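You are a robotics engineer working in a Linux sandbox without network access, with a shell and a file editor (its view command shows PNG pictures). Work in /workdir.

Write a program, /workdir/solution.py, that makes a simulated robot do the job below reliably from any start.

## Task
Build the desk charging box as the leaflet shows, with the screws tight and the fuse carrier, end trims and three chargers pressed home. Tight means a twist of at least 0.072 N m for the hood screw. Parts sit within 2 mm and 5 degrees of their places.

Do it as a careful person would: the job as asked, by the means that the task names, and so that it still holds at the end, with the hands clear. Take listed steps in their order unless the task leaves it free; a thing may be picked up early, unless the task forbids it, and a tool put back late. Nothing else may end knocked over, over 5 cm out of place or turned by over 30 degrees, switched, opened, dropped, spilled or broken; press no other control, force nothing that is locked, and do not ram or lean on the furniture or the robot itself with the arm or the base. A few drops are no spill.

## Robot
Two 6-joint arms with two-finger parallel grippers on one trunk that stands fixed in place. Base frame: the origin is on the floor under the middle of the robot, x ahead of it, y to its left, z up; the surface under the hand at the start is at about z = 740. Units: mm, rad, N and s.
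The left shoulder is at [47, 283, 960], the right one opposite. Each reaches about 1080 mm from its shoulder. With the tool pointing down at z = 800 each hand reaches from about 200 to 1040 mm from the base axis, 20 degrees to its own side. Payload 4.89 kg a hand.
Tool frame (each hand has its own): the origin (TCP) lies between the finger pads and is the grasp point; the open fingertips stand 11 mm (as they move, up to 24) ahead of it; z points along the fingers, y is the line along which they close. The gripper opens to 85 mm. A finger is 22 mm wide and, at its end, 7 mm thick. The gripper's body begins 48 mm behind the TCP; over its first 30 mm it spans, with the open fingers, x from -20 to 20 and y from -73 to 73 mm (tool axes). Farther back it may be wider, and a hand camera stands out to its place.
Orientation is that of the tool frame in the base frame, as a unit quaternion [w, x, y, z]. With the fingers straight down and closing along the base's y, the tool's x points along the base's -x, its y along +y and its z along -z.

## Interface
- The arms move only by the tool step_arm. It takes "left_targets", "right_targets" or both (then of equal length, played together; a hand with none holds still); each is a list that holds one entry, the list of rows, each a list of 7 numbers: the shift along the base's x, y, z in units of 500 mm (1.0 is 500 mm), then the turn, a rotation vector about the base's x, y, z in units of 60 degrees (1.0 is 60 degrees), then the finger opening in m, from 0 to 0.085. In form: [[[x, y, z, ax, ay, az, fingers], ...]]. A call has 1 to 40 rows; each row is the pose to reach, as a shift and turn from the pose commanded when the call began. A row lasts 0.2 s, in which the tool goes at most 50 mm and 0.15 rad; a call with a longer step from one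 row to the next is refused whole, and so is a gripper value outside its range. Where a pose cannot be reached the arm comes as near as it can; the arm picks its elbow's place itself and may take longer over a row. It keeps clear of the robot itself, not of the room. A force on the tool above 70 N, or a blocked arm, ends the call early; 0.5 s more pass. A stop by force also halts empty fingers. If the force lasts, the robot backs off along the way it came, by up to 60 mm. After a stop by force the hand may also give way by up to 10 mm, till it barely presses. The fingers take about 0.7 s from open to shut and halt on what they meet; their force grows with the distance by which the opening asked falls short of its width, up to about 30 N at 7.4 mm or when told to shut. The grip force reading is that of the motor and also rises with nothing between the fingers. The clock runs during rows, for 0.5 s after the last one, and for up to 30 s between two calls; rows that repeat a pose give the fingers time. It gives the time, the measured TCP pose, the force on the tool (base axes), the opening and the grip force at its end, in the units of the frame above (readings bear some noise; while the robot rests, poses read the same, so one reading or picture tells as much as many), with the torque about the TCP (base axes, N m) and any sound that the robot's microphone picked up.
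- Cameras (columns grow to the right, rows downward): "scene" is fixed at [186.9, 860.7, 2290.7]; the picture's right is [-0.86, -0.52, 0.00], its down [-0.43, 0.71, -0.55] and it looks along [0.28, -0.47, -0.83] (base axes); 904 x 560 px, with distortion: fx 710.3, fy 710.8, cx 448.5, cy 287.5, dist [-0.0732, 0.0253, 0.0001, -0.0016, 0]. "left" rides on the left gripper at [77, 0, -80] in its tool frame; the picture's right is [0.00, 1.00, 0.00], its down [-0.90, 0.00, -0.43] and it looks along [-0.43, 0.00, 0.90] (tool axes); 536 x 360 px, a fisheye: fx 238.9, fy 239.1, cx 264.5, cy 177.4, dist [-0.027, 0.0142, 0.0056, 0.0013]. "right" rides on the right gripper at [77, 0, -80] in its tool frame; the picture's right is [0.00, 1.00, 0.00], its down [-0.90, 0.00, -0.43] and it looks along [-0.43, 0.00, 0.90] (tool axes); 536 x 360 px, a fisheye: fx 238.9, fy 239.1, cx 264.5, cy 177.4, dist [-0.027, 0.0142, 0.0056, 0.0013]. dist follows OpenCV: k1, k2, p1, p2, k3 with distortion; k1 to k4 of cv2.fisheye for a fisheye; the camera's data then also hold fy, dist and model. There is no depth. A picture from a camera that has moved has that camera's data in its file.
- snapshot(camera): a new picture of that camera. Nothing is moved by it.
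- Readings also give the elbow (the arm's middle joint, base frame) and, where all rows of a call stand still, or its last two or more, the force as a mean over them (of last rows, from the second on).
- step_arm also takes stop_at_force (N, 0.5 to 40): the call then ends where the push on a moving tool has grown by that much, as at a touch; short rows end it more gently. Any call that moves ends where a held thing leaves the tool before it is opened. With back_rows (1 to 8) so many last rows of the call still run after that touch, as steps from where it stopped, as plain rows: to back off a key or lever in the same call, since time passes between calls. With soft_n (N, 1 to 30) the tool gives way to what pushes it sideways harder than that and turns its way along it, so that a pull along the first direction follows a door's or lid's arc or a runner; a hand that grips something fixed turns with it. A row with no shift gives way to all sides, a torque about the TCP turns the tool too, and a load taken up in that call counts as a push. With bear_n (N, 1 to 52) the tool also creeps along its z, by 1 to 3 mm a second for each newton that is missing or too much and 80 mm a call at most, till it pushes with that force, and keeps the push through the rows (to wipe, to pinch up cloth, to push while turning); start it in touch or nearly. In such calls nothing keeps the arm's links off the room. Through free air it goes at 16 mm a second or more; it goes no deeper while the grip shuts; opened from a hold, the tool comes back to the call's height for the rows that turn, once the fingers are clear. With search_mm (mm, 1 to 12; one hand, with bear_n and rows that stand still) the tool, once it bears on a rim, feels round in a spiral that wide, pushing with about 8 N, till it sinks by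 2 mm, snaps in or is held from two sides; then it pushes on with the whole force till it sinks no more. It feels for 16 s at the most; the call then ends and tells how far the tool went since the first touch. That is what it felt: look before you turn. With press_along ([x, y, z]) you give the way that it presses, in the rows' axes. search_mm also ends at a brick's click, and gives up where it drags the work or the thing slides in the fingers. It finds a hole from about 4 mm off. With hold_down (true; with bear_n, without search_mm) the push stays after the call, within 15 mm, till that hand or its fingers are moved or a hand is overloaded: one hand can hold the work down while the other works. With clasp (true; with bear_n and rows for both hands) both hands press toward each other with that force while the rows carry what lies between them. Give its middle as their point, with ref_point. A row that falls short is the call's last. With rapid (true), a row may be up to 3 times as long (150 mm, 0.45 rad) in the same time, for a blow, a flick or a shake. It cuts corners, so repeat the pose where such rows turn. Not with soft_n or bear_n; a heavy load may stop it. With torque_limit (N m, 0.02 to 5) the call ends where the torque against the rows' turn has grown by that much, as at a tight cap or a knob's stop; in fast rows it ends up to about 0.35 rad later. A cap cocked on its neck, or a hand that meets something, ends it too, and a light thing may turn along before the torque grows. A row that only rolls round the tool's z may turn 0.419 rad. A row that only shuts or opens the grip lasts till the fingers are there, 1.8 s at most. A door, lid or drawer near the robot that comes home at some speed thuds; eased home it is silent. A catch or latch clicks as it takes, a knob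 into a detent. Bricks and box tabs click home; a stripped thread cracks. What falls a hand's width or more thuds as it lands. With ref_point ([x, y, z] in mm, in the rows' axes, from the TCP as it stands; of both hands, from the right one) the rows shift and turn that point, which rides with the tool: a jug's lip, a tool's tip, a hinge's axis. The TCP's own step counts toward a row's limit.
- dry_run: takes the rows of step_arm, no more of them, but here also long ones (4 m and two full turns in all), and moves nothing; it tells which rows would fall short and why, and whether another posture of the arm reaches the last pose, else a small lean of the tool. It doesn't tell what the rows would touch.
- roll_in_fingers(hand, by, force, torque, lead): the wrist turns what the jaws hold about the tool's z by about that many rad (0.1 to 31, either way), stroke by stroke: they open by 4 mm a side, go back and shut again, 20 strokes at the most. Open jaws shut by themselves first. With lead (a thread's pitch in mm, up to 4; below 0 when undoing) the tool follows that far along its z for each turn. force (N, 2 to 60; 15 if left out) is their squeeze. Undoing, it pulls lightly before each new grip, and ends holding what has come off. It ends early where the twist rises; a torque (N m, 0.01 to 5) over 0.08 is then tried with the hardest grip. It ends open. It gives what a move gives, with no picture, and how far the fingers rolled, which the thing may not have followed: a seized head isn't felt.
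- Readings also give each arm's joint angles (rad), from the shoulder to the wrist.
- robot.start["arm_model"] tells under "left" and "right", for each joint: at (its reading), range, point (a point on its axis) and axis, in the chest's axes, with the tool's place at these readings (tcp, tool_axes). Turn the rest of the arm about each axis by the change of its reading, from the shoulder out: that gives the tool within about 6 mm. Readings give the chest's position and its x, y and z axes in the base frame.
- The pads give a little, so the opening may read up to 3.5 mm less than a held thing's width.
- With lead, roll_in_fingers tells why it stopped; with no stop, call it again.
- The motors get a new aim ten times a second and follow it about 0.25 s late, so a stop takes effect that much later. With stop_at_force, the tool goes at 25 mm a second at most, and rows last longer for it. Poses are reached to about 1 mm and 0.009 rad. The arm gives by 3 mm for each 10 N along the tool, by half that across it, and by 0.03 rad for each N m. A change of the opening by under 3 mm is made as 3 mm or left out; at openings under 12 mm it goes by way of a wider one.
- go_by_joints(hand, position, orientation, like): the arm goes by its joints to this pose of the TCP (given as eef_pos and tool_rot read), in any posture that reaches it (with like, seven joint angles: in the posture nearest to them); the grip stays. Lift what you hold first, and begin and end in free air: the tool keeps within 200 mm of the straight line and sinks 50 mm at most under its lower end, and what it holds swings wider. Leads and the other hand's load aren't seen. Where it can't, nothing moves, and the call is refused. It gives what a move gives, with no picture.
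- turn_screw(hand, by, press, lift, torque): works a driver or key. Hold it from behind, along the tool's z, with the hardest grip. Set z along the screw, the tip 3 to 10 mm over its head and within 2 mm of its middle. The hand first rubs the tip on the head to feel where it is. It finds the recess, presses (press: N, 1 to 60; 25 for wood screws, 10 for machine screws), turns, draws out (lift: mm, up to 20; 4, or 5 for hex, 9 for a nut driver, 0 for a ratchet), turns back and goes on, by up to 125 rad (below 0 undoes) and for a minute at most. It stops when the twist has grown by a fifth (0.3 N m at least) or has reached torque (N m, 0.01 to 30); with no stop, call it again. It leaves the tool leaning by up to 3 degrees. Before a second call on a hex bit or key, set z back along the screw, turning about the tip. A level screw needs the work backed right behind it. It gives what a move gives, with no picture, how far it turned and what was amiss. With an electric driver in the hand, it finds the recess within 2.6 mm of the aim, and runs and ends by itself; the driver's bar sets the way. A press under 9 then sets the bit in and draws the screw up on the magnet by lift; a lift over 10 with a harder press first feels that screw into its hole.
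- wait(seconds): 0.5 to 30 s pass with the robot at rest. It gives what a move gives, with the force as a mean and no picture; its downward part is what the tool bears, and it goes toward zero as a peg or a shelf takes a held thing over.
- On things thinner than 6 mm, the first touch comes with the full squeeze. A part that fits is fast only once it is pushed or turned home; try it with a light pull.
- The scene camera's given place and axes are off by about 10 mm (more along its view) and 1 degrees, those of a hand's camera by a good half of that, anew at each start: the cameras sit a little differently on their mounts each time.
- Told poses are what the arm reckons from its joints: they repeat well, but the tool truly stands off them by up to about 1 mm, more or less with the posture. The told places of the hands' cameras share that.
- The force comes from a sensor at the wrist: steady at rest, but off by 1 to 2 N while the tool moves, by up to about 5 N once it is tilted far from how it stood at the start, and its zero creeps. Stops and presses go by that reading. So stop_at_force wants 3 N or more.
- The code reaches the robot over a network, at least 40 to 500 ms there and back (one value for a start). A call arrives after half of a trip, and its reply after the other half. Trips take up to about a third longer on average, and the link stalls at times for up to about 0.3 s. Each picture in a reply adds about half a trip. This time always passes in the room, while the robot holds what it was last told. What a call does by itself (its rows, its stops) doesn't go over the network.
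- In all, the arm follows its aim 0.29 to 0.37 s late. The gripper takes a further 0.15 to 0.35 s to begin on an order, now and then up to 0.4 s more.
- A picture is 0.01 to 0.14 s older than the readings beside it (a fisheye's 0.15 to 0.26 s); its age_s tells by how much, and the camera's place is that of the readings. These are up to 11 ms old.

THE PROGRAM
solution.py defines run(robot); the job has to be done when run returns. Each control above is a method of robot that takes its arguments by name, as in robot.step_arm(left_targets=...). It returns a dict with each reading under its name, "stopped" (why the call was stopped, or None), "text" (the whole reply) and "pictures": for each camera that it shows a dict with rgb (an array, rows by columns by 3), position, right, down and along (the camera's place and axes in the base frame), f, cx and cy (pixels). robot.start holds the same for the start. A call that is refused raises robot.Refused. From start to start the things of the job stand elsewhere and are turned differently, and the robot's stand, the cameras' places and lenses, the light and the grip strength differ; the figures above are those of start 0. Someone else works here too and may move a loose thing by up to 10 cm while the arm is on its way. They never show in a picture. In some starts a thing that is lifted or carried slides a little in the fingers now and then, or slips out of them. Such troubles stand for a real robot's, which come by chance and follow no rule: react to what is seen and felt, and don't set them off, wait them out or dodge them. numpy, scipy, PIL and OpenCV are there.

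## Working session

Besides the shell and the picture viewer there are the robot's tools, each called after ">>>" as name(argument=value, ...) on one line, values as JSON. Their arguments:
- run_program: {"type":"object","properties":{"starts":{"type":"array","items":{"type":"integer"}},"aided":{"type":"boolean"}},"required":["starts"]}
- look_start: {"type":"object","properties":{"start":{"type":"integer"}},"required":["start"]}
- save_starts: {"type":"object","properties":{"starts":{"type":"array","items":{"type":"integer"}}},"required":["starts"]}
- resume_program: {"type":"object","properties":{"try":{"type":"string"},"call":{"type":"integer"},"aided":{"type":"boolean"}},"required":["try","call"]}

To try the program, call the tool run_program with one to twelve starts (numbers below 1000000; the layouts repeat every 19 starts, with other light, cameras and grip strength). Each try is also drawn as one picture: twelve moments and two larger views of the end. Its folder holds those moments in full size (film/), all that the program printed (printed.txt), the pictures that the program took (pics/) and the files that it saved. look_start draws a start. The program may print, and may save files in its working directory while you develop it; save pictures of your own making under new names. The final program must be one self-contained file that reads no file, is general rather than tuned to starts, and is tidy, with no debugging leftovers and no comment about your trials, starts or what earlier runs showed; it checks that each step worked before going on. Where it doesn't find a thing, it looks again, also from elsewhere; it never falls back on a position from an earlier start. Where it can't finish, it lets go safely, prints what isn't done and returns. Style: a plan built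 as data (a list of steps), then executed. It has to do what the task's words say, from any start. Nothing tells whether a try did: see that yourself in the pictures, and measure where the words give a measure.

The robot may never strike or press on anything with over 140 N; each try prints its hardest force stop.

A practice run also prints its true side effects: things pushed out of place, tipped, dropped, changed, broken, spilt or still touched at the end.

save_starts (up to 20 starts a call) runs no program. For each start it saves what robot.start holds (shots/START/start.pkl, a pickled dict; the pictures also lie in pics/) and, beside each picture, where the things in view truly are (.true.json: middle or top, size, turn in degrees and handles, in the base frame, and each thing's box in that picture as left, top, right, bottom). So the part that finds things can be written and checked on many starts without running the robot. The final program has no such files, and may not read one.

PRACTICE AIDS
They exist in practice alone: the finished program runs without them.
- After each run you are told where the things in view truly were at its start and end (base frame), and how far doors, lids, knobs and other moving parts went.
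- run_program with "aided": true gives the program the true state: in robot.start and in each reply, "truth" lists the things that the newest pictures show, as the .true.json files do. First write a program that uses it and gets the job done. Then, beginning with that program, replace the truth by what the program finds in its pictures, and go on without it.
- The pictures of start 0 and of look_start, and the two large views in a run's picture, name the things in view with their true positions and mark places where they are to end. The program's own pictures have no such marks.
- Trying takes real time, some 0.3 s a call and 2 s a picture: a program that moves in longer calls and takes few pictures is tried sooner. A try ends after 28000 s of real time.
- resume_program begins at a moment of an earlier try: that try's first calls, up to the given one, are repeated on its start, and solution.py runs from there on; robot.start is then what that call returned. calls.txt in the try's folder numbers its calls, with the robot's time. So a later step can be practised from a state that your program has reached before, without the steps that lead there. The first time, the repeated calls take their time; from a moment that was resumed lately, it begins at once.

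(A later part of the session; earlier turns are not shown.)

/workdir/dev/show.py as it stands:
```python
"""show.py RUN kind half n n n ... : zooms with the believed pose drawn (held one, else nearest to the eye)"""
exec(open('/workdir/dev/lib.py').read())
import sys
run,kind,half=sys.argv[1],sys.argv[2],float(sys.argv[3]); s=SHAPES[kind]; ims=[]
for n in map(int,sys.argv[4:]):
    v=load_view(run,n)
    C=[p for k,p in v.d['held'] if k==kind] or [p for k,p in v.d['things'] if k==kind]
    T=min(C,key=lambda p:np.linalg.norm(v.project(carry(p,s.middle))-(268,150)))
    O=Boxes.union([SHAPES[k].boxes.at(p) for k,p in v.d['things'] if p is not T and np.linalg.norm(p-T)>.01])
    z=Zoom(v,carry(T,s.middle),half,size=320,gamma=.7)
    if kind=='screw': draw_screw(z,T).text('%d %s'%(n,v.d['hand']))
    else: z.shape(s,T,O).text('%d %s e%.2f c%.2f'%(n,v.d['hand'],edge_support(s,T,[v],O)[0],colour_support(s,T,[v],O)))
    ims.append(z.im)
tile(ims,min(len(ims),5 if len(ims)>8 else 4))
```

```bash
cd /workdir && cat src/g_arm.py src/k_hands.py
```

```text
# ---------------------------------------------------------------- arms

UPPER_ARM, FOREARM, WRIST_ASIDE, WRIST_AHEAD, TOOL_LENGTH = 425.0, 392.0, 127.0, 100.0, 242.0
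OPEN, EMPTY = 85.0, 1.0


class Arm:
    """One arm: its readings, its kinematics and the rows that move it."""

    def __init__(self, robot, name):
        self.robot, self.name = robot, name
        self.sign = -1 if name == "left" else 1
        model = robot.start["arm_model"][name]
        self.base = np.array(robot.start["chest position"]) + model["point"][0]
        self.limits = np.delete(np.array(model["range"]), 2, axis=0) + (0.06, -0.06)
        self.limits[4] = 0.3, np.pi - 0.3
        self.asked = OPEN
        self.mount, self.white = MOUNT, np.full(3, 140.0)
        self.held = self.grip = self.width = None
        self.read(robot.start)

    def read(self, reply):
        w, x, y, z = reply[self.name + "_tool_rot"]
        self.tool = pose(Rotation.from_quat([x, y, z, w]).as_matrix(), reply[self.name + "_eef_pos"])
        self.opening = float(reply[self.name + "_gripper_width"])
        self.force = np.array(reply[self.name + "_wrist_force"], float)
        self.torque = np.array(reply[self.name + "_wrist_torque"], float)
        self.text = reply.get("text", "")
        self.joints = np.delete(np.array(reply[self.name + "_joint angles"], float), 2)
        return reply

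    def solve(self, tool):
        """Joint angles for a tool pose, elbow up; None where it is out of reach."""
        along = tool[:3, 2]
        wrist = tool[:3, 3] - TOOL_LENGTH * along - self.base
        radius = np.hypot(*wrist[:2])
        if radius < 2 * WRIST_ASIDE:
            return None
        azimuth = np.arctan2(wrist[1], wrist[0]) - np.arcsin(self.sign * WRIST_ASIDE / radius)
        ahead, aside = np.array([[np.cos(azimuth), np.sin(azimuth), 0], [-np.sin(azimuth), np.cos(azimuth), 0]])
        link = unit(np.cross(along, aside))
        out, up = (wrist - WRIST_AHEAD * link) @ ahead, (wrist - WRIST_AHEAD * link)[2]
        bend = (out ** 2 + up ** 2 - UPPER_ARM ** 2 - FOREARM ** 2) / (2 * UPPER_ARM * FOREARM)
        if abs(bend) > 1:
            return None
        elbow = np.arccos(bend)
        lift = np.arctan2(out, up) - np.arctan2(FOREARM * np.sin(elbow), UPPER_ARM + FOREARM * bend)
        joints = np.array([self.sign * azimuth, lift, elbow, lift + elbow - np.arctan2(-link[2], link @ ahead),
                           np.arccos(np.clip(self.sign * along @ aside, -1, 1)),
                           self.sign * np.arctan2(link @ tool[:3, 1], -link @ tool[:3, 0])])
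        return joints if ((joints >= self.limits[:, 0]) & (joints <= self.limits[:, 1])).all() else None

    def _frames(self, joints):
        swing, lift, elbow, pitch, yaw, roll = joints
        plane = pose(None, self.base) @ turn(Z, np.degrees(self.sign * swing))
        upper = plane @ turn(Y, np.degrees(lift))
        fore = upper @ shift(z=UPPER_ARM) @ turn(Y, np.degrees(elbow))
        wrist = fore @ shift(z=FOREARM) @ turn(Y, -np.degrees(pitch))
        flange = wrist @ shift(WRIST_AHEAD, self.sign * WRIST_ASIDE) @ turn(X, self.sign * (90 - np.degrees(yaw))) @ DOWN
        return upper, fore, wrist, flange @ turn(Z, self.sign * np.degrees(roll)) @ shift(z=TOOL_LENGTH)

    def forward(self, joints):
        return self._frames(joints)[-1]

    def links(self, joints):
        """Boxes round upper arm, forearm and wrist."""
        upper, fore, wrist, tool = self._frames(joints)
        s = self.sign
        return Boxes.union([
            Boxes.spanning([(-55, 55, s * 80, s * 200, -60, UPPER_ARM + 60)]).at(upper),
            Boxes.spanning([(-42, 42, -45, 45, -55, FOREARM)]).at(fore),
            Boxes.spanning([(-40, 40, -s * 60, s * 85, -40, 40), (-58, 60, s * 87, s * 167, -40, 40)]).at(wrist),
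            Boxes.spanning([(-38, 38, -38, 38, -TOOL_LENGTH - 58, -150)]).at(tool)])

    def load(self):
        """What the hand holds, in the tool frame."""
        return Boxes() if self.held is None else self.held.shape.bulk.at(inverse(self.grip))

    def body(self):
        return Boxes.union([self.links(self.joints), hand_boxes(self.opening).at(self.tool), self.load().at(self.tool)])

    def holds(self, width):
        return max(width - 4.5, EMPTY) < self.opening < width + 2.5

    def check_fingers(self):
        """Notes it if the held thing has left the fingers or turned between them."""
        thing = self.held
        if thing is None or self.holds(self.width):
            return
        if self.opening > EMPTY:
            self.width = self.opening + 1
            raise Trouble(f"the {thing.kind} turned in the fingers")
        thing.place, thing.lost, self.held = self.tool @ inverse(self.grip), True, None
        raise Trouble(f"the {thing.kind} left the fingers")

    def line(self, start, end, pace=40.0):
        distance, angle = gap(start, end)
        count = int(max(distance / pace, angle / 7.5)) + 1
        return [between(start, end, (k + 1) / count) for k in range(count)]

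    def sweep(self, start, end):
        """Joint angles on the straight way between two postures, one for each row."""
        fine = [self.forward(joints) for joints in np.linspace(start, end, 7)]
        steps = np.array([gap(a, b) for a, b in zip(fine, fine[1:])])
        count = int(6 * (steps / (43, 7.8)).max()) + 1
        return list(np.linspace(start, end, count + 1)[1:])

    def send(self, poses, **options):
        """Plays poses as rows. Gives why it stopped, or None."""
        for first in range(0, len(poses), 20):
            rows = [[*(p[:3, 3] - self.tool[:3, 3]) / 500, *rotation_vector(p @ inverse(self.tool)) / (np.pi / 3),
                     self.asked / 1000] for p in poses[first:first + 20]]
            reply = self.read(self.robot.step_arm(**{self.name + "_targets": [np.array(rows).tolist()]}, **options))
            self.check_fingers()
            if reply["stopped"]:
                return reply["stopped"]
            if first + 20 < len(poses) and gap(self.tool, poses[first + 19])[0] > 6:
                return "fell short"
        return None

    def slide(self, target, pace=40.0, **options):
        """A straight move."""
        return self.send(self.line(self.tool, target, pace) + [target], **options)

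    def settle(self, target, way=-Z, within=0.35):
        """Lines the tool up for a move along this way. The joints stick in tiny moves, so it steps aside and comes back."""
        aside = moved(target, 1.5 * unit(np.cross(Z, target[:3, 3] - self.base)) - 3 * way)
        for _ in range(3):
            miss = (self.tool - target)[:3, 3]
            log("    settle", miss.round(1))
            if np.linalg.norm(np.cross(miss, way)) < within and abs(miss @ way) < 1.2 and gap(self.tool, target)[1] < 0.4:
                return
            self.send([*self.line(self.tool, aside, 10), aside, between(aside, target, 0.6), target])

    def fingers(self, opening):
        self.asked = float(np.clip(opening, 0, OPEN))
        self.send([self.tool] * 3)

    def rest(self):
        """The force on the tool at rest."""
        self.read(self.robot.wait(seconds=0.5))
        return self.force

    def feel(self, target, pace=2.0):
        """Goes toward the target until the tool touches something. Tells whether it did."""
        return self.slide(target, pace, stop_at_force=5) is not None

    def bear(self, force, poses=None):
        """Pushes straight down with this force, standing still or on the way through these poses."""
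        return self.send(poses or [self.tool] * 10, bear_n=force, press_along=[0, 0, -1])


# ---------------------------------------------------------------- taking, handing over and setting down

IN_FINGERS = (4, 0.2, 4, 0.01, 0.1, 0.01)
HELD_FIRMLY = (2, 0.1, 0.03, 0.004, 0.002, 0.004)
ATTITUDES = np.array([pose(rotation) for rotation in Rotation.random(1500, random_state=0).as_matrix()])


@dataclass(eq=False)
class Pick:
    arm: Arm
    grasp: Grasp
    play: float                 # how far each finger stands off while the hand is open
    cost: float
    target: np.ndarray = None   # where the thing is to be set down


def awkwardness(arm, tool):
    joints = arm.solve(tool)
    return (180 - tilt(tool)) / 90 + 0.05 * abs(joints[5]) + 0.3 * (abs(joints[5]) > 2.7) + max(0.0, 0.4 - joints[2])


def cheapest(picks):
    return sorted((pick for pick in picks if pick), key=lambda pick: pick.cost)


class Hands(Finder):
    """Picks things up, passes them from hand to hand and sets them down."""

    def pick_with(self, arm, grasp, place, obstacles):
        """The way to take a thing that lies at this place with this grasp, or None."""
        tool = place @ grasp.tool
        if tilt(tool) < 105 or not all(self.posture_fits(arm, way, obstacles) for way in (tool, back(tool, 35), moved(tool, 20 * Z))):
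            return None
        for play in (7.0, 4.5, 3.0):
            room = swept_hand(grasp.width, play).at(moved(tool, grasp.grounded * 1.5 * Z)).clearance(obstacles, 5)
            if room > 1.5:
                return Pick(arm, grasp, play, grasp.cost + awkwardness(arm, tool) + (7 - play) / 12 + (5 - room) / 12)
        return None

    def hold_with(self, arm, grasp, target, obstacles):
        """The way to set a thing down at the target with this grasp, or None."""
        tool = target @ grasp.tool
        ways = tool, moved(tool, 45 * Z), back(tool, 35)
        if tilt(tool) < 105 or not all(self.posture_fits(arm, way, obstacles) for way in ways):
            return None
        for play in (4.0, 2.5):
            if swept_hand(grasp.width, play).at(tool).clearance(obstacles, 5) > 1.2:
                return Pick(arm, grasp, play, grasp.cost + awkwardness(arm, tool) + (4 - play) / 10, target)
        return None

    def picks(self, thing, obstacles=None):
        obstacles = obstacles or self.obstacles(thing)
        if thing.kind == "screw":
            grasps = head_grasps() if tilt(thing.place) < 30 else screw_grasps(thing.place)
        else:
            grasps = grasps_of(thing.kind)
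        return cheapest(self.pick_with(arm, grasp, thing.place, obstacles) for arm in self.arms for grasp in grasps)

    def holds(self, thing, ways):
        """Of these pairs of grasp and target, those that a hand can manage."""
        obstacles = self.obstacles(thing)
        return cheapest(self.hold_with(arm, grasp, target, obstacles) for arm in self.arms for grasp, target in ways)

    def close_on(self, thing, pick):
        arm, grasp = pick.arm, pick.grasp
        tool = thing.place @ grasp.tool
        nearest = carry(inverse(tool) @ thing.place, thing.shape.bulk.corners())[..., 2].min()
        near = back(tool, min(max(0.0, finger_reach(grasp.width) - nearest) + 6, gap(arm.tool, tool)[0]))
        stopped = arm.slide(near)
        if not stopped:
            arm.settle(near, tool[:3, 2], 0.5 if thing.kind == "screw" else 0.8)
            stopped = arm.feel(back(tool, -6.0 * grasp.grounded), pace=1.5 if thing.kind == "screw" else 5)
        if stopped and gap(arm.tool, tool)[0] > (4.5 if grasp.grounded else 2.5):
            self.back_out(arm, 45)
            thing.doubtful = True
            raise Trouble(f"the fingers met something on their way to the {thing.kind}")
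        if grasp.grounded:
            arm.bear(8)
        off = (inverse(tool) @ arm.tool)[:3, 3]
        arm.fingers(0)
        width = arm.opening + 1 if grasp.rough else grasp.width
        if not arm.holds(width):
            arm.fingers(grasp.width + 2 * pick.play)
            self.back_out(arm, 45)
            thing.doubtful = True
            raise Trouble(f"the fingers did not close on the {thing.kind}")
        arm.held, arm.grip, arm.width = thing, grasp.tool @ shift(off[0], 0, off[2]), width
        thing.seat, thing.fast = None, False

    def take(self, thing, pick):
        arm = pick.arm
        log("take", thing.kind, arm.name, pick.grasp.width, desc(pick.grasp.tool), pick.play)
        arm.asked = min(OPEN, pick.grasp.width + 2 * pick.play)
        tool, obstacles = thing.place @ pick.grasp.tool, self.obstacles(thing)
        ways = (35,) if thing.kind == "screw" else (65, 50, 35)
        self.go(arm, next(back(tool, d) for d in ways if d == 35 or self.posture_fits(arm, back(tool, d), obstacles)))
        self.confirm(thing, self.picture(arm))
        self.close_on(thing, pick)
        self.lift(arm, 75 if thing.kind == "driver" else 35)
        if not pick.grasp.rough:
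            self.check_hold(arm)

    def lift(self, arm, height):
        joints = self.raised(arm, arm.tool, arm.tool[2, 3] + height)
        if joints is not None:
            arm.slide(arm.forward(joints), pace=15)

    def check_hold(self, arm, view=None):
        """Makes sure that the thing is still in the fingers, and finds how it sits there."""
        thing, view = arm.held, view or self.picture(arm)
        place, pads = view.tool @ inverse(arm.grip), view.tool @ shift(z=finger_reach(arm.width) - 10)
        if thing.kind == "screw":
            seen = glints(carry(place, (0, 0, 8)), 14, [view], None)
            score, place = fit_screw(place, seen, (2, 0.2, 0.3, 0.002, 0.002, 0.002), view.tool)
        elif thing.kind == "driver":
            moves = displacements(pads, steps(6, 2), [0], steps(12, 1.5) + 3, Y, steps(6, 1.5))
            score, place = hunt(thing.shape, place, [view], None, moves, (4, 2, 4, 0.03, 0.1, 0.03), view.tool)
        elif thing.kind.endswith("bar"):
            return
        else:
            moves = displacements(pads, steps(9, 1.5), [0], steps(9, 1.5) + 3, Y, steps(12, 4))
            firm = refine(thing.shape, place, [view], None, HELD_FIRMLY, view.tool, (4, 3, 2, 1.5))
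            score, place = hunt(thing.shape, place, [view], None, moves, IN_FINGERS, view.tool)
            log("  firm %.2f free %.2f" % (support(thing.shape, firm, [view]), score), rel(firm, place))
            if score < 1.12 * support(thing.shape, firm, [view]) + 0.02:
                score, place = support(thing.shape, firm, [view]), firm
        log("  in hand %.2f" % score, rel(view.tool @ inverse(arm.grip), place))
        if score > 0.3:
            arm.grip = inverse(place) @ view.tool

    def let_go(self, arm, play):
        thing, arm.held = arm.held, None
        thing.place, thing.doubtful = arm.tool @ inverse(arm.grip), True
        arm.fingers(arm.width + 2 * play)
        self.back_out(arm, 40)

    def back_out(self, arm, distance):
        for way in (distance, 0.75 * distance, 0.5 * distance):
            if arm.solve(back(arm.tool, way)) is not None:
                return arm.slide(back(arm.tool, way), pace=20)
        return self.lift(arm, distance)

    # ---- from hand to hand

    def meeting(self, thing, giver, grasp, taker):
        """A pose of the thing at which both hands can hold it, or None."""
        held, wanted = grasp.tool, taker.grasp.tool
        giving = Boxes.union([hand_boxes(grasp.width), swept_hand(grasp.width, 4)]).at(held)
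        if giving.clearance(swept_hand(taker.grasp.width, 5).at(wanted), 5) < 1.5:
            return None
        obstacles, trials = self.obstacles(thing), []
        pointing = np.array([(ATTITUDES @ tool)[:, :3, 2] for tool in (held, wanted)])
        facing = (pointing[0] - pointing[1])[:, 1] * giver.sign
        front = carry(self.table[0], (self.table[1][0], 0, 0))[0]
        spots = (front + 170, 0, 930), (front + 170, 0, 1010), (min(front + 280, 640), 0, 1000)
        for attitude, spot in itertools.product(ATTITUDES[(pointing[..., 2].max(0) < 0.42) & (facing > -0.2)], spots):
            place = moved(attitude, spot) @ shift(*-thing.shape.middle)
            tools = (giver, place @ held), (taker.arm, place @ wanted)
            postures = [arm.solve(tool) for arm, tool in tools]
            if all(joints is not None for joints in postures):
                cost = sum(((180 - tilt(tool)) / 90) ** 2 + 0.3 * (joints[4] - np.pi / 2) ** 2 + 0.03 * joints[5] ** 2
                           for (_, tool), joints in zip(tools, postures))
                trials.append((cost + spot[2] / 500, place, tools, postures))
        for _, place, tools, postures in sorted(trials, key=lambda trial: trial[0])[:60]:
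            links = [arm.links(joints) for (arm, _), joints in zip(tools, postures)]
            hands = [hand_boxes(OPEN).at(tool) for _, tool in tools]
            if (links[0].clearance(links[1], 60) > 45
                    and all(a.clearance(b, 30) > 20 for a, b in zip(links, hands[::-1]))
                    and Boxes.union([*hands, thing.shape.bulk.at(place)]).clearance(obstacles) > 25
                    and all(self.posture_fits(arm, back(tool, d), obstacles, 20) for arm, tool in tools for d in (0, 80))):
                return place
        return None

    def feel_head(self, arm, screw, grasp):
        """Touches the head of a screw that the other hand holds out, as a camera does not tell its depth well enough."""
        tool = screw.place @ grasp.tool
        touching = back(tool, SCREW_LENGTH - HEAD_HELD_FROM + finger_reach(0) - finger_reach(HEAD))
        arm.asked = 0.0
        self.go(arm, back(tool, 25), alone=False)
        arm.slide(back(touching, 5), pace=8)
        if not arm.feel(back(touching, -5), pace=0.7):
            self.back_out(arm, 45)
            raise Trouble("the other hand does not find the screw's head")
        log("  head felt", (inverse(touching) @ arm.tool)[:3, 3].round(1))
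        screw.place = screw.place @ shift(z=-(inverse(touching) @ arm.tool)[2, 3])
        self.back_out(arm, 8)

    def hand_over(self, giver, taker, place):
        thing, arm = giver.held, taker.arm
        log("hand over to", taker.grasp.width, desc(taker.grasp.tool), "at", desc(place))
        self.go(giver, place @ giver.grip)
        self.check_hold(giver)
        thing.place = giver.tool @ inverse(giver.grip)
        tool, views = thing.place @ taker.grasp.tool, []
        if thing.kind == "screw":
            self.feel_head(arm, thing, taker.grasp)
            arm.fingers(HEAD + 10)
            score, seen = fit_screw(thing.place, glints(thing.centre, 14, [self.picture(arm)], None),
                                    (3, 3, 0.01, 0.01, 0.01, 0.01), thing.place, (2, 1.2, 0.5, 0.1))
        else:
            arm.asked = min(OPEN, taker.grasp.width + 10)
            for roll in (-50 * np.sign(arm.solve(tool)[5] + 1e-6), 0):
                with contextlib.suppress(NoWay):
                    self.go(arm, back(tool, 60) @ turn(Z, roll), alone=False)
                    views.append(self.picture(arm))
            score, seen = self.adjust(thing, views, None, (3, 3, 3, 0.03, 0.03, 0.03))
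        log("  taker sees %.2f" % score, rel(thing.place, seen))
        if score < 0.3 * 0.8 ** self.troubles or gap(arm.tool, tool)[0] > 70:
            raise Trouble(f"the other hand does not get at the {thing.kind}")
        thing.place = seen
        self.close_on(thing, Pick(arm, taker.grasp, 5.0, 0.0))
        giver.held = None
        giver.fingers(giver.width + 8)
        self.back_out(giver, 70)
        self.check_hold(arm)

    # ---- getting a thing into the right hold

    def present_hold(self, arm, target):
        """The way to set the held thing down at the target as it now sits in the fingers, or None."""
        return self.hold_with(arm, Grasp(arm.grip, arm.width, 0.0), target, self.obstacles(arm.held))

    def fetch(self, thing, holds):
        """Gets the thing into a hand by one of these holds. Gives that hold."""
        if not holds:
            raise Trouble(f"no hand has room to set the {thing.kind} in its place")
        arm = self.holder(thing)
        if arm is not None and self.troubles < 2:
            for hold in holds:
                if (hold.arm is arm and arm.holds(hold.grasp.width) and max(gap(hold.grasp.tool, arm.grip)) < 10
                        and self.present_hold(arm, hold.target)):
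                    return hold
        self.free_hands()
        for _ in range(4):
            self.locate(thing)
            obstacles = self.obstacles(thing)
            direct = [(self.pick_with(hold.arm, hold.grasp, thing.place, obstacles), hold) for hold in holds]
            direct = [(pick, hold) for pick, hold in direct if pick]
            if direct:
                pick, hold = min(direct, key=lambda pair: pair[0].cost + pair[1].cost)
                self.take(thing, pick)
                return hold
            picks = self.picks(thing)
            pairs = [(pick, hold) for pick in picks[:80] for hold in holds[:60]
                     if pick.arm is not hold.arm and not pick.grasp.rough]
            for pick, hold in sorted(pairs, key=lambda pair: pair[0].cost + pair[1].cost)[:1500]:
                place = self.meeting(thing, pick.arm, pick.grasp, hold)
                if place is not None:
                    self.take(thing, pick)
                    self.hand_over(pick.arm, hold, place)
                    return hold
            self.free_up(thing, picks)
        raise Trouble(f"the {thing.kind} cannot be got into a useful hold")

    def free_up(self, thing, picks):
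        """Moves the thing to a free spot or, where no finger gets at it, moves a part that is in the way."""
        if not picks:
            near = sorted((other for other in self.lying(thing) if other.seat is None and other.kind in PARTS),
                          key=lambda other: other.shape.bulk.at(other.place).distances(thing.centre).min())[:3]
            blocker = next((other for other in near if self.picks(thing, self.obstacles(thing, other))), None)
            if blocker is None:
                thing.doubtful = True
                raise Trouble(f"the fingers do not get at the {thing.kind}")
            self.locate(blocker)
            thing, picks = blocker, self.picks(blocker)
        for pick in picks[:12]:
            if self.parking(thing, pick.arm, pick.grasp):
                self.take(thing, pick)
                return self.set_aside(pick.arm)
        raise Trouble(f"there is no way to move the {thing.kind} aside")

    def parking(self, thing, arm, grasp):
        """A hold that lays the thing on a free part of the table, upright if that can be, or None."""
        obstacles = self.obstacles(thing)
        standing = obstacles.only(obstacles.corners()[..., 2].max(1) > TABLE + 1)
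        frame, xs, ys = self.table
        spots = carry(frame, grid(np.arange(xs[0] + 70, xs[1], 30), np.arange(ys[0] + 50, ys[1] - 70, 30), [TABLE + 10]).reshape(-1, 3))
        room = standing.distances(spots).min(1)
        handy = np.linalg.norm(spots - (560, -300 * arm.sign, TABLE), axis=1) + 4 * np.maximum(0, 110 - room)
        spots = spots[room > 65][np.argsort(handy[room > 65])]
        small = thing.kind == "screw"
        if small:
            rests = [DOWN @ inverse(grasp.tool)]
        else:
            rests = sorted(map(pose, CUBE_TURNS), key=lambda rest: 30 * (tilt(rest) > 1) - tilt(rest @ grasp.tool))
            rests = [rest for rest in rests if tilt(rest @ grasp.tool) > 115
                     and abs(rest[2, :3]) @ (thing.shape.high - thing.shape.low) < 60]
        for rest, spot, yaw in itertools.product(rests[:8], spots[:40:2], (0, 90, -90, 180)):
            target = turn(Z, yaw - heading(rest @ grasp.tool @ inverse(DOWN))) @ pose(rest[:3, :3])
            corners = thing.shape.bulk.at(target).corners().reshape(-1, 3)
            lowest = min(corners[:, 2].min(), finger_boxes(grasp.width).at(target @ grasp.tool).bottom() - 2 if small else np.inf)
            target[:3, 3] = (*(spot - corners.mean(0))[:2], TABLE - lowest)
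            if thing.shape.bulk.at(target).clearance(standing, 40) > 35:
                hold = self.hold_with(arm, grasp, target, obstacles)
                if hold:
                    return hold
        return None

    def free_hands(self):
        for arm in self.arms:
            if arm.held is not None:
                self.set_aside(arm)

    def set_aside(self, arm):
        thing = arm.held
        hold = self.parking(thing, arm, Grasp(arm.grip, arm.width, 0.0))
        if hold is None:
            raise Trouble(f"there is no free spot for the {thing.kind}")
        log("set aside", thing.kind, desc(hold.target))
        tool = hold.target @ arm.grip
        self.go(arm, moved(tool, 30 * Z))
        arm.feel(moved(tool, -8 * Z), pace=4)
        self.let_go(arm, hold.play)
```

```bash
cd /workdir && cat src/j_eyes.py src/c_parts.py src/h_grasps.py
```

```text
# ---------------------------------------------------------------- measuring things

ON_TABLE = (5, 5, 0.1, 0.0005, 0.0005, 0.05)


def trusted(kind):
    """The support from which a thing counts as seen."""
    return 0.7 if kind == "screw" else 0.4


@functools.cache
def assembly(members):
    return Shape.joined([(SHAPES[kind], offset) for kind, offset in members])


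def best_way_round(shape, place, views, others, slack, count):
    """Support and pose of the best of so many ways to turn a shape on its spot."""
    pivot = shift(*carry(place, shape.middle * (0, 0, 1)))
    ways = [refine(shape, about(pivot, turn(Z, 360 * k / count)) @ place, views, others, slack) for k in range(count)]
    return max(((support(shape, way, views, others), way) for way in ways), key=lambda pair: pair[0])


def at_rest(shape, score, place, views, others):
    """Lays a shape that is nearly level quite flat, if the views show it about as well that way."""
    up = place[:3, abs(place[2, :3]).argmax()]
    up = up * np.sign(up[2])
    if up[2] < np.cos(0.14):
        return score, place
    level = about(shift(*carry(place, shape.middle)), pose(Rotation.from_rotvec(np.cross(up, Z)).as_matrix())) @ place
    sinks = [ground - shape.bulk.at(level).bottom() for ground in (TABLE, BOARD)]
    trials = [(moved(level, sink * Z), LYING) for sink in sinks if abs(sink) < 1.6] + [(level, (5, 5, 5, 1e-4, 1e-4, 0.5))]
    for trial, slack in trials:
        trial = refine(shape, trial, views, others, slack, reaches=(3, 2, 1.5))
        if support(shape, trial, views, others) > 0.92 * score:
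            return support(shape, trial, views, others), trial
    return score, place


def if_better(shape, score, place, views, others):
    """Lets a long shape rise and lean, if the views show it clearly better that way."""
    pivot = place @ shift(*shape.middle)
    moves = displacements(pivot, [0], steps(6, 2), steps(6, 2), Y, np.degrees(steps(9, 3) / shape.radius))
    free = at_rest(shape, *hunt(shape, place, views, others, moves, (5, 5, 5, 0.05, 0.05, 0.05)), views, others)
    return free if free[0] > 1.2 * score else (score, place)


def nudges(place, reach, step=1.5, degrees=2):
    return displacements(shift(*place[:3, 3]), steps(reach, step), steps(reach, step), [0], Z, steps(degrees, 2))


class Eyes(Cell):
    """Measures things from close by."""

    def fitted(self):
        return [thing for thing in self.things if thing.seat is not None]

    def box_shape(self):
        members = [(thing.kind, tuple(thing.seat[:3, 3])) for thing in self.fitted() if thing.kind != "screw"]
        return assembly((("foot", (0, 0, 0)), *members))

    def place_box(self, place):
        self.one("foot").place = place
        for thing in self.fitted():
            thing.place = place @ thing.seat

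    def measure_box(self, views, others=None):
        """Fits the foot and all that is on it to the views. Tells whether they show it about where it was."""
        foot = self.one("foot")
        along = np.clip(carry(inverse(foot.place), np.mean([view.tool[:3, 3] for view in views], axis=0))[0], -140, 140)
        others = Boxes.union([others or Boxes(), self.screens(foot, *self.fitted())])
        score, place = hunt(self.box_shape(), foot.place, views, others, nudges(foot.place @ shift(along), 9), ON_TABLE)
        log("  box %.2f" % score, rel(foot.place, place))
        if score > trusted("foot"):
            self.place_box(place)
        return score > trusted("foot")

    def see_box(self, views, others=None):
        if not self.measure_box(views, others):
            self.one("foot").doubtful = True
            raise Trouble("the box does not show where it was")

    def adjust(self, thing, views, others, slack, reach=6.0):
        """Support and pose of a thing that lies within a few mm of where it is thought to be."""
        if thing.kind == "screw":
            return fit_screw(thing.place, glints(thing.centre, 14, views, others), slack, blurs=(2, 1.2, 0.5, 0.1))
        moves = displacements(shift(*thing.centre), *[steps(min(reach, 2 * free), 1.5) for free in slack[:3]])
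        return hunt(thing.shape, thing.place, views, others, moves, slack, loyalty=1.25)

    def recognise(self, kind, point, views, others):
        """Support and pose of a small part near a point, in whatever attitude."""
        if kind == "screw":
            return search_screw(point, views, others)
        found = search(SHAPES[kind], point, views, others)
        centre = carry(found[1], SHAPES[kind].middle)
        if np.linalg.norm(centre - point) > 7:
            found = max(found, search(SHAPES[kind], centre, views, others), key=lambda pair: pair[0])
        return at_rest(SHAPES[kind], *found, views, others)

    def close_views(self, thing, arm=None):
        if thing.shape.radius < 80:
            return self.look_round(thing.centre, 2, 125 if thing.kind == "screw" else 115 + 1.1 * thing.shape.radius, arm)
        if thing.kind == "driver":
            return self.look_round(carry(thing.place, 130 * Z), 2, 230, arm)
        ends = [carry(thing.place, thing.shape.middle + side * 0.5 * thing.shape.high[0] * X) for side in SIDES]
        views, nearest = [], arm or self.watchers(thing.centre)[0]
        avoid = [Z + slope * thing.place[:3, 0] for slope in np.linspace(-1.2, 1.2, 9)]
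        for end in sorted(ends, key=lambda end: np.linalg.norm(end - nearest.tool[:3, 3])):
            views.append(self.look(end, 190, end + np.array(avoid), arm))
            avoid.append(views[-1].eye - end)
        return views

    def examine(self, thing):
        """Finds out exactly how a thing lies. Tells whether it is still there."""
        views, others, shape = self.close_views(thing), self.screens(thing), thing.shape
        if thing.kind == "foot":
            thing.doubtful = not self.measure_box(views)
            return not thing.doubtful
        if thing.kind == "screw":
            score, place = self.recognise("screw", thing.centre, views, others)
        elif shape.radius < 50:
            kept = hunt(shape, thing.place, views, others, nudges(shift(*thing.centre), 9), FREE)
            score, place = max(self.recognise(thing.kind, thing.centre, views, others), at_rest(shape, *kept, views, others),
                               key=lambda pair: pair[0])
        else:
            place = hunt(shape, thing.place, views, others, nudges(shift(*thing.centre), 9), LYING)[1]
            score, place = best_way_round(shape, place, views, others, LYING, 2 // len(shape.twins))
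            if score < 0.5:
                score, place = if_better(shape, score, place, views, others)
        log("examine", thing.kind, "%.2f" % score, desc(place))
        if score > trusted(thing.kind):
            thing.place, thing.doubtful = place, False
        return score > trusted(thing.kind)

    def confirm(self, thing, view):
        """Checks from the hand that is about to take a thing that it is still there."""
        others, slack = self.screens(thing), (2, 2, 0.5, 0.01, 0.01, 0.05)
        if thing.kind.endswith("bar"):
            place = refine(thing.shape, thing.place, [view], others, (0.05, 2, 0.05, 1e-3, 1e-3, 0.02), thing.place, (3, 2, 1.5))
            score = support(thing.shape, place, [view], others)
        else:
            score, place = self.adjust(thing, [view], others, slack)
        log("  confirm %.2f" % score, rel(thing.place, place))
        if score < trusted(thing.kind) * 0.85 ** (1 + self.troubles):
            thing.doubtful = True
            raise Trouble(f"the {thing.kind} does not show where it was")
        thing.place = place


# ---------------------------------------------------------------- the parts

HALF_TURN = turn(Z, 180)
BAYS = (-70, -18, 34, 86, 138)
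POSTS = (-160, 178)
FUSE_BAY = -118.5
FLOOR = 8.0
LANES = {"green": 0.0, "brown": -12.5, "blue": 12.5}
SIDES = (-1, 1)


def patch(x0, x1, y0, y1, z, colour):
    return x0, x1, y0, y1, z - 0.3, z, colour


def foot_shape():
    solids = [(-196, 196, -34, 34, 0, 8, "black", 2), (-195.5, -174.5, -17, 17, 8, 32.5, "black")]
    solids += [(-143, 166, side * 23.7, side * 25, 8, 14.7, "black") for side in SIDES]
    solids += [(x - 1.75, x + 1.75, -23.7, 23.7, 8, 14.7, "black") for x in (-141, -96, 164)]
    solids += [(x + 24.25, x + 27.75, side * near, side * far, 8, 14.7, "black")
               for x in BAYS[:4] for side in SIDES for near, far in ((3.5, 9), (16, 23.7))]
    solids += [(x - 7.8, x + 7.8, -22.8, 22.8, 8, 44, "black") for x in POSTS]
    return Shape(solids, [patch(14, 54, y - 2.2, y + 2.2, 8, colour) for colour, y in LANES.items()],
                 [(x, 15 * side, 44, 2.7) for x in POSTS for side in SIDES], spacing=2.5,
                 bulk=[*solids[:7], *[(x + 24.25, x + 27.75, -23.7, 23.7, 8, 14.7) for x in BAYS[:4]], *solids[-2:]])


def hood_shape():
    ribs = [-182, -135.5, -119.5, *[x - 9 + 21 * side for x in BAYS for side in SIDES], 182]
    solids = [(x0, x1, -21, 21, 36, 39, "grey") for x0, x1 in zip(ribs[::2], ribs[1::2])]
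    for side in SIDES:
        solids += [(-182, 182, side * 26.5, side * 29, 0, 39, "grey"), (-182, 182, side * 21, side * 26.5, 36, 39, "grey"),
                   (side * 179.5, side * 182, -26.5, 26.5, 0, 36, "grey"),
                   (-135.5, -119.5, side * 14.8, side * 21, 36, 39, "grey"),
                   (side * 166, side * 172, -3, 3, 39, 46, "grey", 2.9)]
    return Shape(solids, rings=[(169 * a, 15 * b, 39, 2.8) for a in SIDES for b in SIDES], spacing=2.5,
                 bulk=[(-182, 182, -29, 29, 0, 39), *[solid for solid in solids if len(solid) > 7]])


def module_shape(colour, extras=(), holes=(), twins=()):
    solids = [(-22.4, 22.4, -22.4, 22.4, 20, 36, colour), (-19.7, 19.7, -19.7, 19.7, 36, 41, colour), *extras]
    solids += [(-22.4, 22.4, side * 19.1, side * 22.4, 0, 20, colour) for side in SIDES]
    return Shape(solids, [patch(*hole, 41, "hole") for hole in holes], twins=twins)


def bar_shape(colour, height):
    return Shape([(-126.5, 126.5, -2.5, 2.5, 0, height, colour)], [patch(-122, 122, -1.4, 1.4, height, "copper")],
                 twins=[HALF_TURN], spacing=3)


def board_shape(half_x, half_y, fixtures=(), twins=()):
    return Shape([(-half_x, half_x, -half_y, half_y, 0, 12, "wood"), *fixtures], twins=twins, spacing=4)


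PINS = ((-2.4, 2.4, 7, 15.8), (7.45, 14.75, -12.2, -7.4), (-14.75, -7.45, -12.2, -7.4))
SHAPES = {
    "foot": foot_shape(),
    "hood": hood_shape(),
    "green bar": bar_shape("green", 10),
    "brown bar": bar_shape("brown", 18),
    "blue bar": bar_shape("blue", 18),
    "fuse block": Shape([(-19, 19, -22.5, 22.5, 0, 26, "orange")], [patch(-6.5, 6.5, -13.5, 13.5, 26, "hole")],
                        [(13 * side, y, 26, 2.6) for side in SIDES for y in (-13, 0, 13)], [HALF_TURN]),
    "fuse carrier": Shape([(-6, 6, -13, 13, 1.3, 28.7, "red"), (-4.7, 4.7, -11.7, 11.7, 0, 1.3, "red")],
                          [(6 * a, 5.7 * a, 4.9 * b, 11.1 * b, 2.5, 10, "steel") for a in SIDES for b in SIDES],
                          twins=[HALF_TURN], spacing=1),
    "switch": module_shape("black", [(-8, 8, -13, 13, 41, 45, "red")], twins=[HALF_TURN]),
    "socket": module_shape("white", holes=PINS),
    "usb": module_shape("blue", holes=[(2.8 * side, 15.1 * side, -2.6, 2.6) for side in SIDES], twins=[HALF_TURN]),
    "trim": Shape([(-11, 11, -28, 28, 0, 12, "black", 1.2)], twins=[HALF_TURN]),
    "charger": Shape([(-21.5, 21.5, -22, 22, 20, 48, "white", 4),
                      *[(x0 + 0.4, x1 - 0.4, y0 + 0.4, y1 - 0.4, 0 if y0 > 0 else 3, 20, "brass") for x0, x1, y0, y1 in PINS]],
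                     [patch(-6.4, 6.4, -14, -8.8, 48, "blue")]),
    "screw": Shape([(-2.1, 2.1, -2.1, 2.1, 0, 12, "brass", 2.05), (-4.3, 4.3, -4.3, 4.3, 12, 16, "brass", 4.25)],
                   rings=[(0, 0, 14, 4.3)], spacing=1),
    "driver": Shape([(-20.9, 20.9, -20.9, 20.9, 117.2, 225.7, "blue", 6.2), (-14, 14, -14, 14, 100, 117.2, "black", 13.9),
                     (-31, -14, -4, 4, 104, 112, "red"), (14, 21, -4, 4, 104, 112, "green"),
                     (-3, 3, -3, 3, 14, 92, "steel", 2.95)],
                    [*[(-13, 13, 20.9 * side, 20.6 * side, 131, 195.2, "black") for side in SIDES],
                     patch(-5.1, 5.1, -1.2, 1.2, 225.7, "white"), patch(-1.2, 1.2, -5.1, 5.1, 225.7, "white")], spacing=2,
                    bulk=[(-21, 21, -21, 21, 117, 226), (-31, 21, -14, 14, 92, 117), (-3, 3, -3, 3, 5, 92)]),
    "stand": Shape([(-35, 35, -52.5, 52.5, 0, 70, "wood")], rings=[(0, 0, 70, 4)], twins=[HALF_TURN], spacing=2),
    "module board": board_shape(134.5, 99.5, twins=[HALF_TURN]),
    "bar board": board_shape(99, 194.5, [(x + 3.5 * side, x + 7.5 * side, y - 5, y + 5, 12, 28, "wood")
                                       for x in (-82, -46, -10) for y in (-90, 90) for side in SIDES]),
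    "tray": board_shape(99.2, 104.5, [(-86, -62, -33, 92, 12, 20, "wood"),
                                  *[(46, 81, y + 17 * side, y + 21 * side, 12, 34, "wood") for y in (-68, 0, 68) for side in SIDES]]),
    "leaflet": Shape([(0, 5, -210, 210, 4, 303, "white")], spacing=4, bulk=[(-2, 60, -213, 213, 0, 308)]),
}
COUNTS = {"socket": 3, "trim": 2, "charger": 3, "screw": 4}
LEAFLET_LEAN = 30.0
BOARDS = ("bar board", "module board", "tray")
PARTS = [kind for kind in SHAPES if kind not in ("foot", "driver", "stand", "leaflet", *BOARDS)]


# ---------------------------------------------------------------- grasps

# For each kind: the axis along which the fingers close, and the piece of the part that they may take.
MODULE_HOLDS = [(1, (-22.4, 22.4, -22.4, 22.4, 2, 36)), (0, (-22.4, 22.4, -22.4, 22.4, 20, 36))]
HOLDS = {
    "foot": [(1, (-60, 60, -34, 34, 0, 8))],
    "hood": [(1, (-30, 30, -29, 29, 0, 39))],
    "fuse block": [(axis, (-19, 19, -22.5, 22.5, 0, 26)) for axis in (1, 0, 2)],
    "fuse carrier": [(axis, (-6, 6, -13, 13, 0, 29)) for axis in (0, 1, 2)],
    "switch": MODULE_HOLDS, "socket": MODULE_HOLDS, "usb": MODULE_HOLDS,
    "trim": [(axis, (-11, 11, -28, 28, 0, 12)) for axis in (0, 1, 2)],
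    "charger": [(axis, (-21.5, 21.5, -22, 22, 20, 48)) for axis in (1, 0)],
    "driver": [(axis, (-21, 21, -21, 21, 125, 225.7)) for axis in (0, 1)],
    **{colour + " bar": [(axis, (-45, 45, -2.5, 2.5, 0, 10 if colour == "green" else 18)) for axis in (1, 2)]
       for colour in LANES},
}


@dataclass(eq=False)
class Grasp:
    tool: np.ndarray    # the tool's pose in the part's frame
    width: float
    cost: float
    grounded: bool = False  # the fingertips go down to the surface
    rough: bool = False     # the thing may turn as the fingers close

    @property
    def slant(self):
        """Degrees between the fingers and the part's own downward direction."""
        return 180 - tilt(self.tool)


def make_grasps(kind):
    shape, grasps = SHAPES[kind], []
    for axis, span in HOLDS[kind]:
        box = Boxes.spanning([span])
        middle, half = box.centres[0], box.halves[0]
        width, across = 2 * half[axis], np.eye(3)[axis]
        face = grid(*[[0] if k == axis else np.linspace(-0.95, 0.95, 20) * half[k] for k in range(3)]).reshape(-1, 3)
        area = 4 * half.prod() / half[axis]
        body = Boxes.union([hand_boxes(width).only(np.arange(11) % 4 > 1), hand_boxes(width).only(np.arange(11) > 7)])
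        for degrees in range(0, 360, 15):
            along = turn(across, degrees)[:3, :3] @ (X if axis == 2 else -Z)
            aside = np.cross(across, along)
            extent, breadth = abs(along) @ half, abs(aside) @ half
            offsets = (0,) if degrees % 45 else (0, -max(8, breadth - 11), max(8, breadth - 11))
            for depth, offset in itertools.product((4, 6, 9, 13, 18, 24, 32, 45), offsets):
                tip = depth - extent
                under = (abs(face @ aside - offset) < 11) & (face @ along < tip) & (face @ along > tip - 37)
                touch = under.mean() * area
                if depth > 2 * extent + 3 or touch < min(80, 0.2 * area) or (depth > 32 and extent < 30):
                    continue
                centre = middle + along * (tip - finger_reach(width)) + aside * offset
                cost = 8 / np.sqrt(touch) + abs(offset) / 30 + 0.3 * (degrees % 90 > 0) + 0.2 * (axis != HOLDS[kind][0][0])
                for side in SIDES:
                    tool = pose(np.column_stack([side * aside, side * across, along]), centre)
                    if body.at(tool).clearance(shape.bulk, 5) > 1.5:
                        grasps.append(Grasp(tool, width, cost))
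    return sorted(grasps, key=lambda grasp: grasp.cost)


@functools.cache
def grasps_of(kind):
    return make_grasps(kind)


HEAD, SHANK, SCREW_LENGTH, HEAD_HELD_FROM = 8.8, 4.1, 16.4, 11.8


def head_grasps():
    """From above a screw, with its head off the middle of the pads so that they keep clear of the hood's pin."""
    return [Grasp(turn(Z, roll) @ shift(3.5, 0, HEAD_HELD_FROM + finger_reach(HEAD)) @ flip @ DOWN, HEAD,
                  0.1 * (roll % 180 != 90) + 0.1 * (flip is HALF_TURN))
            for roll in range(0, 360, 30) for flip in (np.eye(4), HALF_TURN)]


def pinches(place):
    """Ways to nip a lying screw from any side, good enough to carry it to a free spot."""
    head, grasps = carry(place, 14 * Z), []
    grounded = abs(tilt(place) - LYING_TILT) < 8
    for yaw in range(0, 360, 15):
        level = flat(*head[:2], head[2] - 3, yaw)
        beads = carry(inverse(level) @ place, BEADS[:, :3])
        for lean, corner in ((0, 11), (0, 4), (0, 18), (15, 5), (-15, 5), (30, 2.5), (-30, 2.5)):
            side = np.sign(lean or 1)
            tips = shift(-side * corner) @ turn(Y, -lean) @ shift(11 * side)
            between_pads = abs(beads[:, 0] - tips[0, 3]) < 11 + BEADS[:, 3]
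            low, high = (bound((beads[:, 1] + sign * BEADS[:, 3])[between_pads]) for bound, sign in ((min, -1), (max, 1)))
            tool = level @ shift(y=(low + high) / 2) @ tips @ shift(z=finger_reach(high - low)) @ DOWN
            askew = abs(np.sin(2 * np.radians(yaw - heading(place))))
            cost = 1 + askew + (high - low) / 20 + abs(corner - 11) / 20 + abs(lean) / 60
            grasps.append(Grasp(inverse(place) @ tool, high - low, cost, grounded, True))
    return grasps


def screw_grasps(place):
    """Ways to take a screw that does not stand on its tip."""
    if tilt(place) > 155:
        return [Grasp(turn(Z, roll) @ shift(along, 0, 7 - finger_reach(SHANK)), SHANK, abs(along) / 20)
                for roll in range(0, 360, 10) for along in (0, -7.5, 7.5)]
    level = flat(*place[:3, 3], np.degrees(np.arctan2(place[1, 2], place[0, 2])))
    run, rise = np.sin(np.radians(tilt(place))), np.cos(np.radians(tilt(place)))
    grounded = abs(tilt(place) - LYING_TILT) < 8
    tips = level @ shift(6 * run - 11, 0, -0.2 if grounded else 3 * rise - 2)
    return [Grasp(inverse(place) @ tips @ shift(z=finger_reach(SHANK)) @ flip @ DOWN, SHANK, cost, grounded)
            for flip, cost in ((HALF_TURN, 0.0), (np.eye(4), 0.2))] + pinches(place)


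def driver_grasps():
    """From behind, slanted so that the arm reaches farther and its camera sees the bit's tip."""
    return [Grasp(shift(z=200.7) @ turn(Z, yaw) @ turn(Y, -slant) @ shift(z=finger_reach(42) - 18.75 + slant / 5) @ DOWN,
                  42.0, slant / 20) for slant in (20, 27) for yaw in range(0, 360, 90)]


def back(tool, distance):
    return tool @ shift(z=-distance)


def swept_hand(width, play, distance=45):
    """The room that a hand needs to come in opened by this much a side, and to close."""
    opening = min(OPEN, width + 2 * play)
    wide = hand_boxes(opening)
    wide = Boxes(wide.centres - (0, 0, distance / 2), wide.axes, wide.halves + (0, 0, distance / 2))
    return Boxes.union([wide, finger_boxes(width)])
```

```bash
cd /workdir && python3 dev/show.py 031_start2 "fuse carrier" 30 81 82 83 84 85 90 91 92; dev/lg.sh 031_start2 170 | awk '/STEP fit fuse carrier/{f=1} f{print} /STEP fit switch/{exit}' | grep -v "^\[[0-9]* [0-9]*s\]     \(step_arm\|settle\|picture\)" | head -60; cat dev/lg.sh
```

```text
[221 697s] STEP fit fuse carrier (-118.5, 0, 21.7) 0
[221 700s] take fuse carrier left 26.0 [21.   0.  14.5] y180.0 t90.0 4.5
[223 704s]   confirm 0.77 [ 0.06 -0.41 -0.58] [-0.2 -0.  -0. ]
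[228 708s]   firm 0.78 free 0.80 [-0.14 -0.09 -0.33] [-0.1 -1.1 -0.1]
[228 708s]   in hand 0.78 [-0.   -0.06 -0.57] [-0.  0. -0.]
[228 708s] hand over to 12.0 [ 0.   0.  40.5] y90.0 t180.0 at [551.    3.6 921.8] y0.8 t55.4
[230 712s]   firm 0.80 free 0.82 [-0.18 -0.05 -0.57] [-0.1 -1.7 -0.1]
[230 712s]   in hand 0.80 [ 0.   -0.04 -0.08] [-0. -0. -0.]
[235 721s]   taker sees 0.65 [0.43 0.21 0.07] [-0.4 -0.6  0.3]
[241 731s]   firm 0.69 free 0.75 [ 0.02 -0.62 -1.67] [ 0.6 -0.  -0. ]
[241 731s]   in hand 0.69 [-0.01 -0.98  0.  ] [-0. -0.  0.]
[244 739s]   firm 0.60 free 0.70 [-0.02 -0.93 -2.3 ] [0.9 0.  0. ]
[244 739s]   in hand 0.70 [-0.04 -0.93 -2.3 ] [0.9 0.  0.1]
[244 739s]   box 0.60 [-0.06  0.67 -0.06] [-0.  -0.   0.2]
[244 739s]   mate [-0.46  0.03 -0.  ] [-0. -0. -0.]
[249 746s]   firm 0.61 free 0.61 [ 0.05 -0.29 -0.42] [-0.  -0.1 -0.1]
[249 746s]   in hand 0.61 [ 0.01 -0.01  0.  ] [-0. -0. -0.]
[249 746s]   box 0.61 [ 0.06  0.2  -0.04] [ 0. -0.  0.]
[249 746s]   mate [-0.49  0.13 -0.  ] [-0.  -0.   0.1]
[253 751s]   touch [-0.2 -0.6  9.3]
[254 754s]   bear [ 0.2 -0.4  9.1] [-0.6 -1.6  9. ]
[255 756s]   bear 16 [ 0.4 -0.1  9. ] [-2.3 -2.9 15.5]
[256 758s]   bear 24 [1.5 0.6 6.8] [ 0.9 -1.6 22.6]
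[263 769s]   box 0.54 [ 0.21 -0.19 -0.21] [ 0. -0.  0.]
[263 769s] SEAT fuse carrier 0.38 at seat 0.34 [-0.06 -0.64  1.37] [-0.  -0.4 -0.4]
[263 769s] DONE fit fuse carrier d[-2.2 -0.9 -4.9] yaw 1 tilt 0/35
[263 769s] snap 263 {}
[263 769s] STEP press fuse carrier (-118.5, 0, 21.7) 0
[266 775s]   box 0.60 [-0.23  0.35 -0.05] [0. 0. 0.]
[268 778s]   press touch [ 0.3 -0.   8.3]
[269 781s]   pressed [0.8 0.5 7.4] [-7.8 -5.1 38.1]
[271 783s] PRESSED fuse carrier True 8.2
[272 784s]   press touch [-0.5 -0.3  8.7]
[273 788s]   pressed [0.4 0.2 7.5] [-8.3 -4.7 48.9]
[275 791s] PRESSED fuse carrier True 8.4
[276 792s] TROUBLE press fuse carrier the fuse carrier does not go home
[276 792s] STEP fit fuse carrier (-118.5, 0, 21.7) 0
[282 801s] examine fuse carrier 0.62 [597.4 -46.2 766.8] y-71.5 t27.3
[282 802s] take fuse carrier right 12.0 [ 0.   0.  44.5] y-90.0 t180.0 7.0
[285 808s]   confirm 0.66 [-0.23  0.27  0.15] [-0.   0.   0.1]
[290 814s]   firm 0.69 free 0.74 [0.06 0.04 0.69] [ 2.4 -0.   0.1]
[290 814s]   in hand 0.69 [ 0.03  0.25 -0.  ] [ 0. -0.  0.]
[292 817s]   firm 0.60 free 0.67 [-0.07 -1.22 -1.78] [-12.3   0.1  -0.1]
[292 817s]   in hand 0.60 [-0.02 -0.12  0.  ] [-0.  0. -0.]
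[292 818s]   box 0.59 [ 0.03 -0.76 -0.05] [0. 0. 0.]
[292 818s]   mate [ 0.05 -0.12  0.  ] [-0. -0. -0.]
[297 825s]   firm 0.68 free 0.74 [-0.02 -0.84 -2.38] [-12.3   0.1   0. ]
[297 825s]   in hand 0.68 [0.   0.01 0.  ] [-0.  0.  0.]
[297 825s]   box 0.59 [ 0.28  0.08 -0.01] [ 0.  0. -0.]
[297 825s]   mate [-0.01 -0.15  0.  ] [-0. -0. -0.]
[300 830s]   touch [-0.  -0.5  9.6]
[301 832s]   bear [ 0.3 -0.3  9.4] [-1.1 -2.3  9.7]
[302 835s]   bear 16 [ 0.5 -0.1  9.3] [-2.1 -2.3 15.4]
[303 838s]   bear 24 [1.6 0.6 5.2] [ 0.  -1.7 23.9]
[310 849s]   box 0.54 [ 0.03 -0.07 -0.05] [0. 0. 0.]
[310 849s] SEAT fuse carrier 0.55 at seat 0.36 [-0.16 -2.74  5.16] [ 0.2  0.3 -0.5]
[310 849s] DONE fit fuse carrier d[-1.8 -0.6 -7.1] yaw 1 tilt 0/9
[310 849s] snap 310 {}
[310 849s] STEP press fuse carrier (-118.5, 0, 21.7) 1
[313 855s]   box 0.59 [-0.3   0.19 -0.04] [0.  0.  0.1]
#!/bin/bash
f=$(ls -d /workdir/runs/$1* | head -1)/log.txt
grep -v "^\[[0-9]* [0-9]*s\]     \(step_arm\|picture\|wait\|settle\)" $f | cut -c1-${2:-200}
```

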